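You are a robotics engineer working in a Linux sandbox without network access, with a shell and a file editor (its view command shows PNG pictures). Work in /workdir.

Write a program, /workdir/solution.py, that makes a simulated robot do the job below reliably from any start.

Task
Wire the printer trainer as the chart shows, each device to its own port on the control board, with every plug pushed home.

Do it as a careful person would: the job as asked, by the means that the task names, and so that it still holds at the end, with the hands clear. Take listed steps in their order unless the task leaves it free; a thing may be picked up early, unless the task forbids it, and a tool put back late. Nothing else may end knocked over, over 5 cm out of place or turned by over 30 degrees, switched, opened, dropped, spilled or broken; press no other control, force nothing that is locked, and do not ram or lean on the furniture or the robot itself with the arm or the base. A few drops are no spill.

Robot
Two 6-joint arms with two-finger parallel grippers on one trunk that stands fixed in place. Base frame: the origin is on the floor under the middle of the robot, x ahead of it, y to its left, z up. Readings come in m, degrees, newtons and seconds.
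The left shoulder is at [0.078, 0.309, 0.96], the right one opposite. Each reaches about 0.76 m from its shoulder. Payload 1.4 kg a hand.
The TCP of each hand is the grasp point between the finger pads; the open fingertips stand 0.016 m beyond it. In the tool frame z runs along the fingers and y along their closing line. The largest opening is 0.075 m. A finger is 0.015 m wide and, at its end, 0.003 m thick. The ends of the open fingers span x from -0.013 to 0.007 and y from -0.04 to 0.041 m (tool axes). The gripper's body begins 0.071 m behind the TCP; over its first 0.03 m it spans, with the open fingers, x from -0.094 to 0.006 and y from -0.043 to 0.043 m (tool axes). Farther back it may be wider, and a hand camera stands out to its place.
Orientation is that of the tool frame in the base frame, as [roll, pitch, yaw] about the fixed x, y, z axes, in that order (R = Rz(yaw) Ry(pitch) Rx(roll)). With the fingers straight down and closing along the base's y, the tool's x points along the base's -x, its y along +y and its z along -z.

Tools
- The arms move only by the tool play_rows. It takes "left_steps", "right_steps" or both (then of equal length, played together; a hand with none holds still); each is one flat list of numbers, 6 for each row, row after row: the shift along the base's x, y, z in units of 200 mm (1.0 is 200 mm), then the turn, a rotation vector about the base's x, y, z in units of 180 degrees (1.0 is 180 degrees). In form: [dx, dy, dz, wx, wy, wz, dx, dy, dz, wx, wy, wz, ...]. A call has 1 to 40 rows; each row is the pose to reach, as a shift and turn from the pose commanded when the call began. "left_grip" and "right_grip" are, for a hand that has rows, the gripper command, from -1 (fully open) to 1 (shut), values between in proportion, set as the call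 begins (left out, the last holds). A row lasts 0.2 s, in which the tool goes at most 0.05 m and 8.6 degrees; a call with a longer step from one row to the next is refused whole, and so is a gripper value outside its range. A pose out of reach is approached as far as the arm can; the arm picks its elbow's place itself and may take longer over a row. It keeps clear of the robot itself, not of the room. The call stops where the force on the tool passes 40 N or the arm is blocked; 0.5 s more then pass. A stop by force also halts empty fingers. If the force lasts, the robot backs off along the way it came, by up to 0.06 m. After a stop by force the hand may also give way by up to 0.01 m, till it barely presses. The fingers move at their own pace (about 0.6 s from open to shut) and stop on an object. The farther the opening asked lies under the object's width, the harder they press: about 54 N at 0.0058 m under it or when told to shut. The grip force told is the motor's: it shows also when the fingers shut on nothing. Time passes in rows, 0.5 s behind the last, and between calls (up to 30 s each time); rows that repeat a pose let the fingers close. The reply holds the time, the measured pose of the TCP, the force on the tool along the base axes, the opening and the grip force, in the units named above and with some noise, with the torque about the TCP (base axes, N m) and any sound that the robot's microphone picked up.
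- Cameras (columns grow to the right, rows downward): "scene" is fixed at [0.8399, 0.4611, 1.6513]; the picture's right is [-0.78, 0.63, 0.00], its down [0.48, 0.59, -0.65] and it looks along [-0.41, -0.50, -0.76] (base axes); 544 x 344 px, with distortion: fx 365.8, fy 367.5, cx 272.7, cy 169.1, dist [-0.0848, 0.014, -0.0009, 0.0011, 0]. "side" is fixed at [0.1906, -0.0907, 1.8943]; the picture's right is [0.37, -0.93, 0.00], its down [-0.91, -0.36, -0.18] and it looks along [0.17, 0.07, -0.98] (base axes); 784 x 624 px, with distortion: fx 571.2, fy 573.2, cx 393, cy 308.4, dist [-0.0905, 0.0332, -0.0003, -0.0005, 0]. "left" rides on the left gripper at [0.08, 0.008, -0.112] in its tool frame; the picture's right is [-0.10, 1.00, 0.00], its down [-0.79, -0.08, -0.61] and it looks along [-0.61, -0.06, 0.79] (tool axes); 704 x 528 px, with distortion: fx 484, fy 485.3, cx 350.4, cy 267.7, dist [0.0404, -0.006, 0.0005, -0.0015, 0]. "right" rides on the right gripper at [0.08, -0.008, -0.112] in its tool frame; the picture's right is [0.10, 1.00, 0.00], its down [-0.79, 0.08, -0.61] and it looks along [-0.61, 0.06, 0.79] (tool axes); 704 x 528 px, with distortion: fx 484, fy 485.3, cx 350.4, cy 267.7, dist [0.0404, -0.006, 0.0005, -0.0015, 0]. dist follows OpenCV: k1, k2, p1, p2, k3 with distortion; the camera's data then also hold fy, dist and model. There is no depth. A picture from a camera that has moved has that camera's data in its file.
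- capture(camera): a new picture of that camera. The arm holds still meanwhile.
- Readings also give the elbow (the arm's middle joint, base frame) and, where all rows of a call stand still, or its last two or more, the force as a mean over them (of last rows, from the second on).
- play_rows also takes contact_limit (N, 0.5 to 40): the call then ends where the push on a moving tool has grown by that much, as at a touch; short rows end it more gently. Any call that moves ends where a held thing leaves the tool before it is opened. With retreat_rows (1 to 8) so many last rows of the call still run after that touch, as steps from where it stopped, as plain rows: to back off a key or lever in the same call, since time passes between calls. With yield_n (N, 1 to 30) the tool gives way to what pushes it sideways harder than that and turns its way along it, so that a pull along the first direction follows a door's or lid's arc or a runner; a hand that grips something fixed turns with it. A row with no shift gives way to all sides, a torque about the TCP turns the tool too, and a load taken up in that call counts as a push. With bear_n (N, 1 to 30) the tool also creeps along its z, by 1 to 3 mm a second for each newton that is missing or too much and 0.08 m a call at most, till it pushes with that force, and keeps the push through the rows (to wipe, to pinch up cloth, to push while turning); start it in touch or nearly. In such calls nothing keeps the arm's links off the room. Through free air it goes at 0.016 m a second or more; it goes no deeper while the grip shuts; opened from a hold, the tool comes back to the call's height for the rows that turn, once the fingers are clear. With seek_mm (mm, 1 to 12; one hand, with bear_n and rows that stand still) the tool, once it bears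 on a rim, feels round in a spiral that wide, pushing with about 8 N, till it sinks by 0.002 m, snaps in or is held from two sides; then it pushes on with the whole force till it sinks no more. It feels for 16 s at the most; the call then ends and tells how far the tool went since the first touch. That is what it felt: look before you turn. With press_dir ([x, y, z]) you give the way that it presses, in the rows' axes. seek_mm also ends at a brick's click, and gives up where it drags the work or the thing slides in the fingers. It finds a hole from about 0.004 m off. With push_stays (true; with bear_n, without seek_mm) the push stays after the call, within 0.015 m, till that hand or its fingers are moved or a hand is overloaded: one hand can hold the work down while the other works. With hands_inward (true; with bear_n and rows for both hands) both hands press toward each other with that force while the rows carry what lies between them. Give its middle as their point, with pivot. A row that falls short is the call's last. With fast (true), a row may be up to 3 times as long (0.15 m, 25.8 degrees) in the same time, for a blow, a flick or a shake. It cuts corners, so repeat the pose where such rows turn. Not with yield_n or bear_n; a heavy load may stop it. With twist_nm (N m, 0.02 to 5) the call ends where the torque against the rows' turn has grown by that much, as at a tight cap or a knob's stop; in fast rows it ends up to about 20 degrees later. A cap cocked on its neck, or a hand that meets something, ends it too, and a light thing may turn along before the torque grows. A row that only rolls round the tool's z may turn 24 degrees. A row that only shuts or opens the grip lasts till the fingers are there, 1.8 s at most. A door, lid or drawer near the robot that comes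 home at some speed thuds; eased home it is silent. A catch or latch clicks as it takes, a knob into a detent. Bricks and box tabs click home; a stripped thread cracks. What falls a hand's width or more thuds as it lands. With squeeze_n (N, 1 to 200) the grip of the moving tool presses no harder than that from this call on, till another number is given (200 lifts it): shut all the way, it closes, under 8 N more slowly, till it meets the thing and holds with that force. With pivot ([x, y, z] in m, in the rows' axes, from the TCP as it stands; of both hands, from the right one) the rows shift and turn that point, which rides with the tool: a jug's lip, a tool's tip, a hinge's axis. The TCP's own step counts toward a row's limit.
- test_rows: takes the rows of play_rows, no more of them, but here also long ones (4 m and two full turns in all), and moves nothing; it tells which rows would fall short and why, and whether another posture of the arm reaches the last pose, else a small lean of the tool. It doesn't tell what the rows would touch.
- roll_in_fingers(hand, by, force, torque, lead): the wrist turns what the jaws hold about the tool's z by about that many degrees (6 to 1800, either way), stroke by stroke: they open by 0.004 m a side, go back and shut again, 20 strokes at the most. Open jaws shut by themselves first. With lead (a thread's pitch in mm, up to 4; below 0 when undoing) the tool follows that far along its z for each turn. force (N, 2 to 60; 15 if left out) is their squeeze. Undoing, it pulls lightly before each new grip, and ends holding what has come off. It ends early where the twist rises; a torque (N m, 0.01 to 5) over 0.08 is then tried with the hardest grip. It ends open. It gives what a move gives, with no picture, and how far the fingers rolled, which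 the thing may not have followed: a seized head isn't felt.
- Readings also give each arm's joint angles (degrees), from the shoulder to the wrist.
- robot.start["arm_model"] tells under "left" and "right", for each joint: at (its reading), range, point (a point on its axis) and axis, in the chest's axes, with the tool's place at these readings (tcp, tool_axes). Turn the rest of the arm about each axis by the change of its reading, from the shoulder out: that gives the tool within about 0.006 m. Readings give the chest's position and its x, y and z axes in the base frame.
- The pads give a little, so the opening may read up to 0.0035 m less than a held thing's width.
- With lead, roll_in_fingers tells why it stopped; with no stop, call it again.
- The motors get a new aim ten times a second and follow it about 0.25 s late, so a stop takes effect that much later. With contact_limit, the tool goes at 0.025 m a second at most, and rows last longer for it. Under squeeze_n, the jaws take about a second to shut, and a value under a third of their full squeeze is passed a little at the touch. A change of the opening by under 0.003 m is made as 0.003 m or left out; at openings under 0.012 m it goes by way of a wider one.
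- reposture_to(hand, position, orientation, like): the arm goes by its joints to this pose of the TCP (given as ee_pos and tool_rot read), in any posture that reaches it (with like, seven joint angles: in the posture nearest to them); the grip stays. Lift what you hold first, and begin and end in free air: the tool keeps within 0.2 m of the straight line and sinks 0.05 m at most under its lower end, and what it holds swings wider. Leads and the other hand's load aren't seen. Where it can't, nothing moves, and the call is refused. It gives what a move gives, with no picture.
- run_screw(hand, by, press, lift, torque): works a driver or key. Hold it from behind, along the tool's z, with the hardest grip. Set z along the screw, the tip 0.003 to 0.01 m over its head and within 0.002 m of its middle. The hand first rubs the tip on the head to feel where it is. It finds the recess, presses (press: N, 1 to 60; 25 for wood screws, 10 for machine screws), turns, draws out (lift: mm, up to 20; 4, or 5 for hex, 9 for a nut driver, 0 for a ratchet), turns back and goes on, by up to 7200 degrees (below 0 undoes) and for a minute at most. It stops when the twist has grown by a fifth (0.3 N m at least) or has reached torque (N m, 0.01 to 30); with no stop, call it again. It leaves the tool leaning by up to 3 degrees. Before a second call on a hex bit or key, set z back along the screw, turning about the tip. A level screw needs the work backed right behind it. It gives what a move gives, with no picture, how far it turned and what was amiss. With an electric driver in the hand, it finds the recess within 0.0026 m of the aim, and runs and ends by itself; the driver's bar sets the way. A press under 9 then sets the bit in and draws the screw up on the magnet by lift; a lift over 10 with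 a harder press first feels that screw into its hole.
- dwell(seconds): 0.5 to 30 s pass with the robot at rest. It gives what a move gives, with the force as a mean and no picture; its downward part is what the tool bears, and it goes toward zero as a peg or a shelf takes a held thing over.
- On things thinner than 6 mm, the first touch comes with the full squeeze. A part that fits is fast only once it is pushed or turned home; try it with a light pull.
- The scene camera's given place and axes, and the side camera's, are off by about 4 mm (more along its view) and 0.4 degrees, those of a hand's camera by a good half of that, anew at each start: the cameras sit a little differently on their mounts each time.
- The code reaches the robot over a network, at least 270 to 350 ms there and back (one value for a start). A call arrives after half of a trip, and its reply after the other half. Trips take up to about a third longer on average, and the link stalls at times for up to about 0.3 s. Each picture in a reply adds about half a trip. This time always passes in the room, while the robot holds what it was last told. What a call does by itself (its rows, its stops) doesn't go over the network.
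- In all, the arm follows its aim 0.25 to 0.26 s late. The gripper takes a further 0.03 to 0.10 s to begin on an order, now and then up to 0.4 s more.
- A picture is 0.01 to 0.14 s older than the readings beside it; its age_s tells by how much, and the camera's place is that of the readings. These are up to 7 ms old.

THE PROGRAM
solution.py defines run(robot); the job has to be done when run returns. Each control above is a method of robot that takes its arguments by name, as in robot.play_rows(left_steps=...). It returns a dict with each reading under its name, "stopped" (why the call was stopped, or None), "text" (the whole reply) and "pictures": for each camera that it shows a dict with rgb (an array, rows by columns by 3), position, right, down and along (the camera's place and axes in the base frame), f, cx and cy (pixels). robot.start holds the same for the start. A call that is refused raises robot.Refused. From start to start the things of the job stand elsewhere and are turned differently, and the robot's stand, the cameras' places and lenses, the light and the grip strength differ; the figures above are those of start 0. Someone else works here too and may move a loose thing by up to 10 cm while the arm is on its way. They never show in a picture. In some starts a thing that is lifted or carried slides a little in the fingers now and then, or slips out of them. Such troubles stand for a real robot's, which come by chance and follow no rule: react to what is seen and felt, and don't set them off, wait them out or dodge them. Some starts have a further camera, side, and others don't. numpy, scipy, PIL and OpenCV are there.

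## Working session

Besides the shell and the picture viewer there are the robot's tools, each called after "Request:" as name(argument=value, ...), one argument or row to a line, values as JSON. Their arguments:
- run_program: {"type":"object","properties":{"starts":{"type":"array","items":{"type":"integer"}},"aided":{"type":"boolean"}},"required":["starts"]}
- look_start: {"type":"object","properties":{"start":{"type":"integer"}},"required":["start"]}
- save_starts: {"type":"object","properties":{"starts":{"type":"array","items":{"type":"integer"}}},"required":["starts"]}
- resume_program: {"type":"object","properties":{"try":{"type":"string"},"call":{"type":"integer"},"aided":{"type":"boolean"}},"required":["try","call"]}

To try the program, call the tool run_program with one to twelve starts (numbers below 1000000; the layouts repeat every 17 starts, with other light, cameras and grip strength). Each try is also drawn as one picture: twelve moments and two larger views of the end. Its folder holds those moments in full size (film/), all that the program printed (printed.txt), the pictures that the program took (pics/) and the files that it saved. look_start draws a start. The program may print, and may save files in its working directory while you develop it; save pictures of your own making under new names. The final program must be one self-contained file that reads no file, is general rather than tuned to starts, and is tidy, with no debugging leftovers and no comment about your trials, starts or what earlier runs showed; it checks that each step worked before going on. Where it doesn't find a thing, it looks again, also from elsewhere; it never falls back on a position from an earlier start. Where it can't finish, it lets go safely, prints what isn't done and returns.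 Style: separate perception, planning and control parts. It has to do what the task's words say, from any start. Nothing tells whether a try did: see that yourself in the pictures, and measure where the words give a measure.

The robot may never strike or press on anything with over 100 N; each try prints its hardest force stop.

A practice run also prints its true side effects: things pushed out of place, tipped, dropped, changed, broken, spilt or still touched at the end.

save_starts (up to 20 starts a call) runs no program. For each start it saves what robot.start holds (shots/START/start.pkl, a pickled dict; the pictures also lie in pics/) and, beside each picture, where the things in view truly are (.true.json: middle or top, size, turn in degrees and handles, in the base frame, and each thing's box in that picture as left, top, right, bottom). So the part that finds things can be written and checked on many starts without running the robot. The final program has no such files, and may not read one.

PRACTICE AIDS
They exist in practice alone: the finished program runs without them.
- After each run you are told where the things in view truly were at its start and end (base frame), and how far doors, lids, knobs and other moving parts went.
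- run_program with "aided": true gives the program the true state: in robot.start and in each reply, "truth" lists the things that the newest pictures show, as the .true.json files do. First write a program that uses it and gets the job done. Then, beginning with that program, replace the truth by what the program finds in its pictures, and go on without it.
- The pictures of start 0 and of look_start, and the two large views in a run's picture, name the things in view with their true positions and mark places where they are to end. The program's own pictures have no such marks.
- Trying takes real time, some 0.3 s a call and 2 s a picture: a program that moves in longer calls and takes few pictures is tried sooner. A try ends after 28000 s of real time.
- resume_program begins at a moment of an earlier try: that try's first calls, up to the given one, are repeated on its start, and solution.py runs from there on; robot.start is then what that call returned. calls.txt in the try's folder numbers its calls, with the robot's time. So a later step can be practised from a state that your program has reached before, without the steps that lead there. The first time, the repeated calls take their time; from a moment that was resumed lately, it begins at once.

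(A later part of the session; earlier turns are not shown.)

```bash
cd /workdir && grep -l Traceback runs/032_*/out.txt; for s in 7 10 2 4 9 13; do echo "== $s"; tail -4 runs/032_start$s/out.txt; done; python3 dev/sum.py 032
```

```text
runs/032_start10/out.txt
runs/032_start13/out.txt
runs/032_start2/out.txt
runs/032_start4/out.txt
runs/032_start7/out.txt
runs/032_start9/out.txt
== 7
                             ^^^^^^^^^^^^^^^^^^^^^^^^^^^^^^^^
RuntimeError: time limit

 130  322.1        end, cpu 33 real 422 mem 316
== 10
                             ^^^^^^^^^^^^^^^^^^^^^^^^^^^^^^^^
RuntimeError: time limit

 139  343.6            end, cpu 41 real 423 mem 323
== 2
                             ^^^^^^^^^^^^^^^^^^^^^^^^^^^^^^^^
RuntimeError: time limit

 150  391.1        end, cpu 51 real 421 mem 303
== 4
                             ^^^^^^^^^^^^^^^^^^^^^^^^^^^^^^^^
RuntimeError: time limit

 157  406.7            end, cpu 48 real 422 mem 331
== 9
                             ^^^^^^^^^^^^^^^^^^^^^^^^^^^^^^^^
RuntimeError: time limit

 143  364.9      end, cpu 54 real 422 mem 326
== 13
                             ^^^^^^^^^^^^^^^^^^^^^^^^^^^^^^^^
RuntimeError: time limit

 143  341.9              end, cpu 37 real 423 mem 338
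## 032_start2
 chk0
38 pHEAT v3 R[227 222 6] c14 t0 RAKE
49 pHEAT v3 R[154 217 6] c12 t98s !take fingers did not close on plug
71 pHEAT v3 R[174 212 6] c12 t126 P !pivot this hand cannot get to its sock lay
99 pHEAT v3 R[90 95 34] c5 t50 Pt64> !pivot right arm is held back lay
141 pHEAT v3 R[-120 -263 11] c7 t76
Traceback (most recent call last):
if time.time()-T0>LIMIT: raise RuntimeError('time limit')
RuntimeError: time limit
150 391 end, cpu 51 real 421 mem 303
## 032_start4
 chk0
41 pHEAT v3 R[83 248 6] c11 t86 Pl87>1 g-0 !insert is tipped too far to be seen we lay
91 pHEAT v3 R[16 217 11] c13 t0 RAKE
103 pHEAT v3 R[-11 230 8] c13 t-64s lay
136 pHEAT v3 R[-91 181 23] c10 t66
Traceback (most recent call last):
if time.time()-T0>LIMIT: raise RuntimeError('time limit')
RuntimeError: time limit
Traceback (most recent call last):
if time.time()-T0>LIMIT: raise RuntimeError('time limit')
RuntimeError: time limit
157 407 end, cpu 48 real 422 mem 331
## 032_start7
 chk0
36 pX+ v2 L[-130 253 6] c4 t64 Pl64>15 g14 e =pX
91 XM v2 R[-7 84 30] c4 t30 Pl64>52 P !pivot this hand cannot get to its sock POP@128
Traceback (most recent call last):
Traceback (most recent call last):
if time.time()-T0>LIMIT: raise RuntimeError('time limit')
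RuntimeError: time limit
130 322 end, cpu 33 real 422 mem 316
## 032_start9
 chk0
36 pX+ v2 R[-120 269 6] c3 t72 Pl78>80 Pl84>23 g16 e =pX
103 XM v3 R[-135 219 13] c9 t-74 lay
131 XM THUD@139
Traceback (most recent call last):
if time.time()-T0>LIMIT: raise RuntimeError('time limit')
RuntimeError: time limit
143 365 end, cpu 54 real 422 mem 326
## 032_start10
 chk0
42 pX+ v2 R[-163 255 7] c4 t80 Pl86>88 Pl90>17 g17 e =pX
113 XM v3 R[-97 209 12] c7 t71s P
Traceback (most recent call last):
if time.time()-T0>LIMIT: raise RuntimeError('time limit')
RuntimeError: time limit
Traceback (most recent call last):
if time.time()-T0>LIMIT: raise RuntimeError('time limit')
RuntimeError: time limit
139 344 end, cpu 41 real 423 mem 323
## 032_start13
 chk0
37 pX+ v2 R[-182 271 7] c4 t77 Pl77>3 g1 !insert is tipped too far to be seen we lay
86 pX+ v2 R[-70 192 19] c2 t67 Pl68>47 Pl63>19 g18
Traceback (most recent call last):
if time.time()-T0>LIMIT: raise RuntimeError('time limit')
RuntimeError: time limit
Traceback (most recent call last):
if time.time()-T0>LIMIT: raise RuntimeError('time limit')
RuntimeError: time limit
143 342 end, cpu 37 real 423 mem 338
```

```bash
cd /workdir && cat dev/lg.sh; sh dev/lg.sh 032_7 50 130 | cut -c1-200
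```

```text
#!/bin/sh
# usage: lg.sh run_start from to [v]
f=runs/$(echo $1 | sed 's/_/_start/')/out.txt
python3 - "$f" "${2:-0}" "${3:-99999}" "${4:-}" <<'PY'
import sys,re
f,a,b,v=sys.argv[1],int(sys.argv[2]),int(sys.argv[3]),sys.argv[4]
n=0
for l in open(f):
    if l.startswith("Traceback"): break
    l=l.rstrip(); m=re.match(r' *(\d+) +([\d.]+) +(.*)',l)
    if m: n=int(m[1]); t=m[3]
    else: t=l.strip()
    if not a<=n<=b or not t: continue
    if 'v' not in v and (re.match(r'(look|note_plugs|travel|realign|approach|take *$|jaws|lay_down *$|pivot *$|HEARD|check_sockets *$|Trying|restate)',t) or (not m and re.match(r'(black|yellow|red|blue) ',t))): continue
    if 's' in v and re.match(r'(look|note_plugs|travel|realign|approach|take *$|jaws|lay_down *$|pivot *$|HEARD|check_sockets *$|Trying|restate|lower|press|shove|refind|inspect|mates|take)',t): continue
    t=re.sub(r'(\d)\.([ \]])',r'\1\2',t); t=re.sub(r' +',' ',t).replace('[ ','[').replace(' ]',']').replace(' ->','')
    t=re.sub(r"round =+ \[(.{0,30}).*\] anchor",r'== \1 anchor',t); t=re.sub(r' yaw -?[\d.]+ tilt \d+','',t)
    print(n if m else '  ',t[:170])
PY
53 inspect hold [0.2 -0.4 14.5] 65.2 G q45.60 tip [-124.3 235 45.1] gap 15.8 [err [0 0.8 -0.1]]
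53 take gap 15.8
57 inspect hold [-0 -0.3 14.6] 64.4 G q44.40 tip [-80.8 208.1 10.2] gap 15.8 [err [0.1 0.8 0.6]]
58 shove 3.0 off [0.8 -1.1 0.7] [76 -21 -0] F [-4.7 6.5 1.4]
59 feel -1.5 wall [-84 200 6] 90
61 shove 2.2 off [-0.2 2.6 -2.6] [75 -23 0] F [-1.2 3.7 -2.7]
62 shove 2.6 off [-0.1 -0.2 -2.5] [76 -21 0] F [4.8 -0.3 -2]
63 shove 2.6 off [-1.9 -2 -4] [76 -8 0] F [3.4 0.8 -2.5]
64 shove 2.3 off [-1.2 -0 -3.1] [75 5 0] F [4.5 -0.8 -1.9]
64 swivel goal 21 hold [-7.5 -0.3 18] 20.4
67 inspect hold [-8.6 -0.1 17.9] 15.0 q43.43 tip [-85.7 213.8 8.8] gap 15.8 [err [0.1 0.8 -0.4]]
72 shove 0.0 off [3.3 -1.7 13.5] [75 6 1] F [-0.3 1.9 10.3]
72 sink 24 True
74 inspect hold [-8.1 -0.1 16.7] 14.6 G q45.48 tip [-95.8 221.9 0.7] gap 15.8 [err [-0.9 0.8 0.6]]
74 gauge hold [-8.1 -0.1 16.7] 14.6 G
78 inspect hold [-8.1 -0.4 16.6] 15.4 G q48.77 tip [-48.6 119.9 43.8] gap 15.8 [err [-0.5 -0.4 0.8]]
82 lower off [-1 -0.6 -2.3] F [-3.3 2.7 2.5]
83 press 3 tip [-62.1 114.9 31.5]
84 shove 5.2 off [-1.3 -0.9 4.3] [-90 -15 0] F [6.2 -2.3 4]
85 enter port X True [-1.3 -2.9 -2.4] TRUE [0 -1 6]
86 press 12 tip [-56.6 118.5 30]
87 press 28 tip [-59.2 120.3 20.3]
88 push_home SNAP TRUE [0 0 -1]
89 insert SEATED port X
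91 == 'X MOTOR' anchor port X
96 mates ([[-99.0, 1.0, 0.206, 192.341], [0.944, 0.0, 220.48, 61.23], [-99.0, 1.0, 0.219, 180.402]], [1])
96 choose_grasp right [-7 84 30] cost 3.7 [57 -25 0] hold [0.3 0 12.9] 30.4 open 41
100 refind black [-6 92 28] [-108 48 -6] q0.84/1 [err [0.6 0.9 -0]]
104 refind black [-8 91 28] [-108 48 -6] q0.66/ [err [0.2 0.3 -0]]
107 refind black [-7 92 28] [-108 48 -6] q0.70/ [err [-0.1 0.5 -0]]
111 lower off [-1.3 -1.6 -3.7] F [-3.1 -2.4 1.8]
115 inspect hold [-3.2 0.4 8.1] 62.3 q42.99 tip [-14 81.2 35.3] gap 18.7 [err [1 1.7 -0.7]]
115 take gap 18.7
119 inspect hold [-3 0.8 8.1] 64.1 q43.62 tip [-25.7 22.8 19.2] gap 18.4 [err [1.7 -0.2 -0.8]]
120 shove 3.0 off [-0.5 -0.4 -0.1] [-0 -22 0] F [8.8 4 -1.3]
121 feel -0.6 wall [-35 19 17] 0
123 shove 2.2 off [-2.6 -2.7 -4.4] [-0 -21 -0] F [8.4 3.6 -2]
124 shove 1.7 off [-10.6 1.1 -0] [0 -3 -0] F [-9.8 -5.7 0.5]
124 swivel goal 28 hold [-6.5 0.8 11.9] 3.1
127 inspect hold [-5 0.9 8] 52.3 q45.81 tip [-39.2 22.6 35.8] gap 15.8 [err [-0.6 -0.2 1.6]]
127 !! pivot this hand cannot get the plug to its socket
129 shove 0.0 off [2.6 -0.2 2.5] [-60 25 1] F [0.3 -0.1 2]
129 sink 11 False
```

```bash
cd /workdir && cat src/f_control.py
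```

```text
# ======================================================================================= CONTROL

STIFFNESS = np.array([80, 80, 80, 10, 10, 10.0])  # N m / rad
GEAR_SAG = np.array([0.05, 0.05, 0.03, 0.45, 0.45, 0.45]) * DEG  # per N m; the readings do not show it
FRICTION_LAG = np.array([0.35, 1.55, 0.9, 0.75, 0.95, 0.87]) * DEG
WRIST_LEVER, WRIST_RATE = 0.22, 190.0  # m from the fingertips; N / m there
FULL_OPENING = 75 * MM


class Arm:
    """One arm, moved along joint paths with its friction and softness allowed for."""

    def __init__(self, robot, hand):
        self.robot, self.hand = robot, hand
        self.kinematics = Kinematics(robot.start, hand)
        self.heard = ''
        self.read(robot.start)
        self.command, self.adrift = self.q.copy(), True  # adrift: the robot's own command may differ from it
        self.lag = np.array([-FRICTION_LAG, FRICTION_LAG])
        self.blank = View(robot.start['pictures'][hand])
        self.mount = inv(self.kinematics.forward(self.q)) @ self.blank.pose
        self.blank.mask_hand(self.mount, LOOKING_GAP)
        self.calibration = None
        self.whites = []
        self.correction = np.zeros(6)

    def read(self, reply):
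        turn = Rotation.from_euler('xyz', reply[self.hand + '_tool_rot'], degrees=True).as_matrix()
        joints = self.kinematics.posture(reply[self.hand + '_joint angles'])
        solved = self.kinematics.inverse(pose(reply[self.hand + '_ee_pos'], turn))
        self.q = (joints + solved) / 2 if abs(solved - joints).max() < 0.3 * DEG else joints
        self.gap = reply[self.hand + '_finger_gap']
        self.force = np.array(reply[self.hand + '_ft_force'])
        self.heard += str(reply.get('heard', ''))

    def driven(self):
        return np.clip((self.command - self.q) / (0.6 * FRICTION_LAG), -1, 1)

    def sagged(self):
        """The joints' readings less what the gears give under the hand's push."""
        lead = self.command - self.q
        return self.q - GEAR_SAG * STIFFNESS * (lead - np.clip(lead, *self.lag))

    def tool(self):
        return nudged(self.calibration.tool(self.sagged(), self.driven()), self.correction)

    def posture(self, tool):
        q = self.calibration.posture(nudged(tool, -self.correction), margin=0)
        if np.isnan(q).any():
            raise Setback('a pose is out of reach')
        return q

    def capture(self):
        reply = self.robot.capture(camera=self.hand)
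        self.heard += str(reply.get('heard', ''))
        view = View(reply['pictures'][self.hand])
        self.q = self.kinematics.inverse(view.pose @ inv(self.mount))
        return view

    def look(self, scene, hold=None):
        """Takes a picture, learns from it where the hand truly is, and gives its evidence."""
        view, mount = self.capture(), self.calibration.mount()
        view.mask_hand(mount, self.gap)
        clear = view.clear
        if hold is not None:
            view.clear = clear & ~view.outline([Plug(hold.colour, hold.frame()).solid()], mount, 10)
        view.registered = self.calibration.update(view, self.sagged(), self.driven(), TrainerEdges(scene))
        view.clear, view.tool = clear, view.pose @ inv(self.calibration.mount())
        self.correction = offset(view.tool, self.calibration.tool(self.sagged(), self.driven()))
        white = plate_white(view) if view.registered else None
        if white is not None:
            self.whites.append(white)
        return Evidence(view, np.median(self.whites, 0) if self.whites else np.percentile(view.rgb, 95, (0, 1)), scene)

    def play(self, commands, opening=None, hold=0, **options):
        """Sends joint commands as rows."""
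        low, high = self.kinematics.limits
        rows = [self.command]
        for goal in np.clip(np.reshape(commands, (-1, 6)), low + 0.3 * DEG, high - 0.3 * DEG):
            step = offset(*self.kinematics.forward(np.array([goal, rows[-1]])))
            count = 1 + int(max(norm(step[:3]) / 0.046, norm(step[3:]) / 0.14, abs(goal - rows[-1]).max() / 0.2))
            rows += list(np.linspace(rows[-1], goal, count + 1)[1:])
        rows = np.array(rows[1:] + rows[-1:] * hold)
        if opening is not None:
            options[self.hand + '_grip'] = float(np.clip(1 - 2 * opening / FULL_OPENING, -1, 1))
        for part in np.array_split(rows, (len(rows) - 1) // 40 + 1):
            steps = offset(self.kinematics.forward(part), self.kinematics.forward(self.command))
            options[self.hand + '_steps'] = (steps / np.repeat([0.2, np.pi], 3)).ravel().tolist()
            reply = self.robot.play_rows(**options)
            self.read(reply)
            self.command = part[-1]
            if reply['stopped'] or any('out of reach' in key for key in reply):
                self.command, self.adrift = self.q.copy(), True
                raise Setback(f'the {self.hand} arm was stopped')

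    def with_lag(self, path):
        """Commands that lead each joint by its friction, and the way each joint ends up moving."""
        commands, at, way = [], self.q, np.zeros(6)
        for q in path:
            moves = abs(q - at) > 0.12 * DEG
            way, at = np.where(moves, np.sign(q - at), way), np.where(moves, q, at)
            commands.append(at + np.where(way > 0, self.lag[1], self.lag[0]) * abs(way))
        return np.array(commands), way

    def follow(self, path, hold=2, **options):
        """Moves along joint postures through free air, and notes the lag that each joint showed."""
        start = self.q
        commands, way = self.with_lag(path)
        self.play(commands, hold=hold, **options)
        lag = self.command - self.q
        if hold and abs(lag).max() > 7 * DEG:
            self.command, self.adrift = self.q.copy(), True
            self.restate()
            raise Setback(f'the {self.hand} arm is held back')
        if self.adrift:
            return self.restate()
        for j in np.flatnonzero((hold > 0) & (way != 0) & (abs(self.q - start) > 0.4 * DEG)):
            self.lag[int(way[j] > 0), j] = way[j] * np.clip(way[j] * lag[j], 0.4 * FRICTION_LAG[j], 1.8 * FRICTION_LAG[j])

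    def restate(self):
        """Gives the robot the command as a pose, where rows only ever tell changes."""
        tool = self.kinematics.forward(self.command)
        try:
            self.read(self.robot.reposture_to(
                hand=self.hand, position=tool[:3, 3].tolist(), like=self.kinematics.readings(self.command).tolist(),
                orientation=Rotation.from_matrix(tool[:3, :3]).as_euler('xyz', degrees=True).tolist()))
            self.adrift = False
        except self.robot.Refused:
            pass  # it is tried again after the next move

    def travel(self, relief, goal, height, **options):
        """Moves over everything to a posture or a tool pose; friction alone can stop a move, so it tries twice."""
        self.correction = np.zeros(6)
        goal, room = goal if goal.ndim == 1 else self.posture(goal), Room(self.calibration, relief)
        with suppress(Setback):
            return self.follow(plan_path(room, self.q, goal, height, self.gap), **options)
        self.follow(plan_path(room, self.q, goal, height, self.gap), **options)

    def line(self, goal, step=8 * MM, **options):
        """Moves the tool straight to a pose, by this much a row."""
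        start = self.tool()
        change = offset(goal, start)
        count = 1 + int(max(norm(change[:3]) / step, norm(change[3:]) / (6 * step)))
        self.follow(self.posture(nudged(start, np.outer(np.arange(1, count + 1) / count, change))), **options)

    def rise(self, by, step=8 * MM, **options):
        """Lifts the hand straight up, however it has to tilt for that."""
        count = 1 + int(by / step)
        start = (self.kinematics.forward(self.q) @ pose(PINCH))[:3, 3]
        places = start + np.outer(np.arange(1, count + 1) / count, by * UP)
        self.follow(bent(self.kinematics, np.tile(self.q, (count, 1)), places), **options)

    def relax(self):
        """Takes the lead out of the command, so that no joint creeps on."""
        self.play(self.q + 0.3 * np.clip(self.command - self.q, -FRICTION_LAG, FRICTION_LAG))

    def landing(self, point, place):
        """Turns of the shoulder and the two wrist joints that bring a point of the tool to a place."""
        q = self.q.copy()
        for _ in range(3):
            at = carry(nudged(self.calibration.tool(q, self.driven()), self.correction), [point])[0]
            q[[1, 3, 4]] += np.linalg.solve(self.kinematics.jacobian(q, point)[:3, [1, 3, 4]], place - at)
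        return q - self.q

    def line_up(self, point, place, tolerance, tries):
        """Trims the wrist until a dip of the shoulder alone lands a point of the tool on a place.

        The big joints stick and jump by millimetres; the wrist's short levers make finer steps.
        """
        for _ in range(tries):
            change = self.landing(point, place) * [0, 0, 0, 1, 1, 0]
            change *= abs(change) * WRIST_LEVER > tolerance
            if not change.any():
                break
            way, goal = np.sign(change), self.q + change
            lead = np.where(way > 0, self.lag[1], self.lag[0]) * abs(way)
            rest = np.where(way != 0, goal + 0.4 * lead, self.command)
            self.play([np.where(way != 0, goal + lead, rest)] * 4 + [rest])
            for j in np.flatnonzero(way):
                self.lag[int(way[j] > 0), j] += 0.6 * np.clip(goal[j] - self.q[j], -0.3 * DEG, 0.3 * DEG)

    def lower(self, point, place, tolerance, tries, dips=1, beyond=0.0):
        """Brings a point of the tool exactly down on a place a few millimetres below it."""
        self.line_up(point, place, tolerance, tries)
        command = self.command.copy()
        command[1] = self.q[1] + self.lag[1, 1]
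        for _ in range(dips):
            dip = self.landing(point, place)[1] + beyond
            if dip < 0.15 * DEG:
                break
            command[1] += dip
            self.play(np.linspace(self.command, command, 4)[1:], hold=2)

    def leads(self, q, point, forces):
        """How far the command must lead postures for a point of the tool to push with these forces."""
        forces = np.asarray(forces) @ self.calibration.place()[:3, :3].T
        return (forces[..., None, :] @ self.kinematics.jacobian(q, point)[..., :3, :])[..., 0, :] * (1 / STIFFNESS + GEAR_SAG)

    def shove(self, tools, point, forces):
        """Moves through tool poses while a point of the tool pushes with a force, or one for each."""
        postures, sag = self.posture(tools), self.q - self.sagged()
        self.play(self.with_lag(postures + sag)[0] - sag + self.leads(postures, point, forces), hold=2)

    def sink(self, by):
        """Aims straight down by this much; tells whether something bore the hand well short of that."""
        tools = shifted(np.tile(self.tool(), (6, 1, 1)), np.outer(np.arange(1, 7) / 6, -by * UP))
        self.shove(tools, PINCH, 0 * UP)
        return self.tool()[2, 3] - tools[-1, 2, 3] > 6 * MM

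    def unload(self):
        """Stops pushing."""
        with suppress(Setback):
            self.play(self.q)

    def jaws(self, opening, squeeze=200, hold=3):
        self.play([], opening=opening, hold=hold, squeeze_n=squeeze)

    def press(self, q, point, forces):
        """Makes a point of the tool push with one force after the other, from where it was at posture q."""
        self.play(q + self.leads(q, point, forces) + np.eye(6)[1] * self.lag[1, 1], hold=1)

    def hears(self, sound):
        """Whether the sound has been heard since it was last asked for."""
        heard, self.heard = sound in self.heard, self.heard.replace(sound, '')
        return heard
```

```bash
cd /workdir && sh dev/lg.sh 032_7 124 131 v | cut -c1-200; sh dev/lg.sh 032_4 55 75 | cut -c1-200;  sh dev/lg.sh 032_9 52 85 | cut -c1-200; sh dev/lg.sh 032_10 58 90 | cut -c1-200; sh dev/lg.sh 032_13 54 72 | cut -c1-200
```

```text
124 shove 1.7 off [-10.6 1.1 -0] [0 -3 -0] F [-9.8 -5.7 0.5]
124 swivel goal 28 hold [-6.5 0.8 11.9] 3.1
127 look right [-31 22 55] [1 -3 -0] share 0.80 step 1.2
127 inspect hold [-5 0.9 8] 52.3 q45.81 tip [-39.2 22.6 35.8] gap 15.8 [err [-0.6 -0.2 1.6]]
127 pivot
127 !! pivot this hand cannot get the plug to its socket
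127 lay_down
128 HEARD pop
129 shove 0.0 off [2.6 -0.2 2.5] [-60 25 1] F [0.3 -0.1 2]
129 sink 11 False
57 lower off [0.2 -0.7 1] F [-1.7 -1.4 4]
61 inspect hold [3.4 0.1 17.5] 86.3 G q39.86 tip [93.4 236 38.8] gap 11.9 [no truth]
61 take gap 11.9
65 inspect hold [3.5 0.1 17.2] 87.2 G q43.23 tip [-28.6 208.1 3] gap 11.9 [no truth]
66 shove 3.0 off [-0 0.8 -3.1] [90 -35 -0] F [5.8 6.6 -1.6]
67 feel 0.7 wall [-28 200 6] 90
69 shove 2.2 off [-1.5 0.6 -2.9] [90 -35 0] F [6.2 5.6 -2.7]
70 shove 2.3 off [-2.2 -2.6 -3.5] [90 -34 1] F [5.8 5.8 -2]
71 shove 1.9 off [3.3 -3.2 1.6] [90 -20 -0] F [-5.3 -2.1 1]
72 shove 1.5 off [1.9 -1.3 2] [90 -2 -0] F [-6.8 -5.4 0.5]
73 shove 1.4 off [1.4 -1.4 3.3] [90 5 -0] F [-7.2 -7.4 -0.3]
73 swivel goal 21 hold [-13.4 0.1 21.4] 18.2
55 inspect hold [3.3 1.7 13.6] 77.0 G q41.09 tip [-128 248.4 31.5] gap 15.9 [err [-1.7 2.4 -1.2]]
55 take gap 15.9
59 inspect hold [3.7 1.7 13.5] 78.5 G q49.03 tip [-122.6 212.8 6.1] gap 15.9 [err [-0.8 4.4 -1]]
60 shove 3.0 off [-0.6 1.3 0.4] [90 -35 -0] F [1.6 6 -3.5]
61 feel 1.2 wall [-121 200 6] 90
63 shove 2.2 off [-4.9 -1.8 1.6] [90 -34 0] F [2.1 3.7 -0.8]
64 shove 2.0 off [-1.9 -14.9 -4.8] [89 -21 1] F [-2.7 -4.2 1.9]
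64 swivel goal 21 hold [-7.8 1.7 20.4] 18.5
67 inspect hold [3.9 1.8 13] 80.6 q45.60 tip [-119.7 184.1 22.8] gap 15.9 [err [-0.3 3.5 -1.9]]
71 inspect hold [4.1 1.7 12] 84.9 q45.58 tip [-84.3 212.4 9.3] gap 15.9 [err [-0.6 3.1 -0.9]]
72 shove 3.0 off [-2.6 0.7 -2.8] [90 -24 0] F [3.7 7.4 -2.8]
73 feel 0.6 wall [-84 200 6] 90
75 shove 2.2 off [-1.9 3 -2.3] [91 -24 0] F [3 6.6 -3.4]
76 shove 2.7 off [-1.6 2.6 -2.7] [91 -24 -0] F [1.8 6.1 -2.3]
77 shove 3.2 off [-3.7 -0.4 -2.7] [90 -23 0] F [1.5 5.8 -2.2]
78 shove 3.0 off [-3.6 -1.2 -1.8] [91 -23 0] F [4 6.4 -2.8]
79 shove 2.9 off [-1 -6.6 0.1] [90 -9 0] F [-2 -1.2 0.9]
79 swivel goal 21 hold [-6.9 1.7 20.1] 21.9
82 inspect hold [-6.4 1.8 20.1] 23.2 q38.34 tip [-87.1 214.4 14.7] gap 15.9 [err [-0.9 3.8 -2.9]]
60 inspect hold [1.9 0.4 9.7] 84.7 G q48.48 tip [-163.6 240 43.6] gap 16.0 [err [0.7 1.7 1.8]]
60 take gap 16.0
64 inspect hold [1.9 0.4 9.3] 86.4 G q50.41 tip [-101.2 211.1 6.1] gap 16.0 [err [-0.3 1.3 0.2]]
65 shove 3.0 off [2.7 1.2 3.4] [90 -35 -1] F [6 4.7 -3.2]
66 feel 1.2 wall [-102 200 6] 90
68 shove 2.2 off [-0.3 -1.1 4.3] [90 -35 0] F [2.6 3.4 -2.5]
69 shove 2.0 off [-2.6 -11.9 -2.4] [89 -32 1] F [-0.4 -0.4 -3.2]
70 shove 1.0 off [-1.3 -9.3 0.3] [90 6 0] F [-5 -6 0.5]
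70 swivel goal 21 hold [-9.8 0.4 17] -0.6
73 inspect hold [2.1 0.4 9.1] 88.3 q45.14 tip [-100.9 182 41.8] gap 16.0 [err [0.3 1 0.3]]
77 inspect hold [2.4 0.4 8.8] 90.4 q45.08 tip [-102.8 210.4 5.4] gap 16.0 [err [0.2 0.3 1.5]]
78 shove 3.0 off [3.7 0.7 2.9] [90 -35 -1] F [5 5.9 -3.2]
79 feel 0.7 wall [-102 200 6] 90
81 shove 2.2 off [1.9 3.6 2.7] [90 -35 -1] F [3.9 5.8 -3.3]
82 shove 2.9 off [-0.7 2.1 3] [90 -35 -0] F [5.2 5.3 -3.7]
83 shove 3.3 off [-1.4 2.2 1.9] [91 -35 -0] F [3.2 5.2 -3.1]
84 shove 3.7 off [-2.6 -0.1 2.5] [90 -35 0] F [4.4 6.9 -2.4]
85 shove 3.6 off [-1.1 -2.7 -1.9] [90 -28 0] F [-4 -0.1 1.2]
86 shove 3.3 off [-0.2 -8.3 -2.1] [90 -9 0] F [-4.3 -2.6 1]
86 swivel goal 21 hold [-6.7 0.4 17.4] 17.4
89 inspect hold [-9 0.3 15.9] 17.9 q40.24 tip [-100.8 213 13.4] gap 16.0 [err [0.4 1 1.1]]
56 inspect hold [4.9 0.4 15.4] 76.1 q41.47 tip [-181.4 254.2 38.9] gap 15.7 [err [-0.5 4.2 0.8]]
56 take gap 15.7
60 inspect hold [5 0.4 15] 77.8 q48.12 tip [-124.5 207.3 3.2] gap 15.7 [err [-0.4 4 -1.1]]
61 shove 3.0 off [1.1 2.9 2.3] [90 -35 -1] F [3.4 5.8 -1.9]
62 feel 2.9 wall [-121 200 6] 90
64 shove 2.2 off [-0.1 3.9 1.7] [90 -35 -1] F [2.2 5.8 -3.1]
65 shove 2.7 off [-0.1 1.7 -0] [90 -35 -0] F [1.9 5.8 -3.8]
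66 shove 2.9 off [1.2 -0.7 -1.1] [90 -26 -0] F [-2.8 -1.2 0.6]
67 shove 2.7 off [3.4 -4.2 0.2] [90 -12 -0] F [-2.5 -2.3 0.1]
68 shove 2.3 off [3.5 -2.9 1.7] [90 5 -0] F [-2.5 -4 1]
68 swivel goal 21 hold [-9.2 0.4 22.3] 14.8
71 inspect hold [-6.9 0.3 25.3] 3.4 q39.50 tip [-112.2 213.5 12.4] gap 15.9 [err [-0.2 3.3 -3.8]]
```

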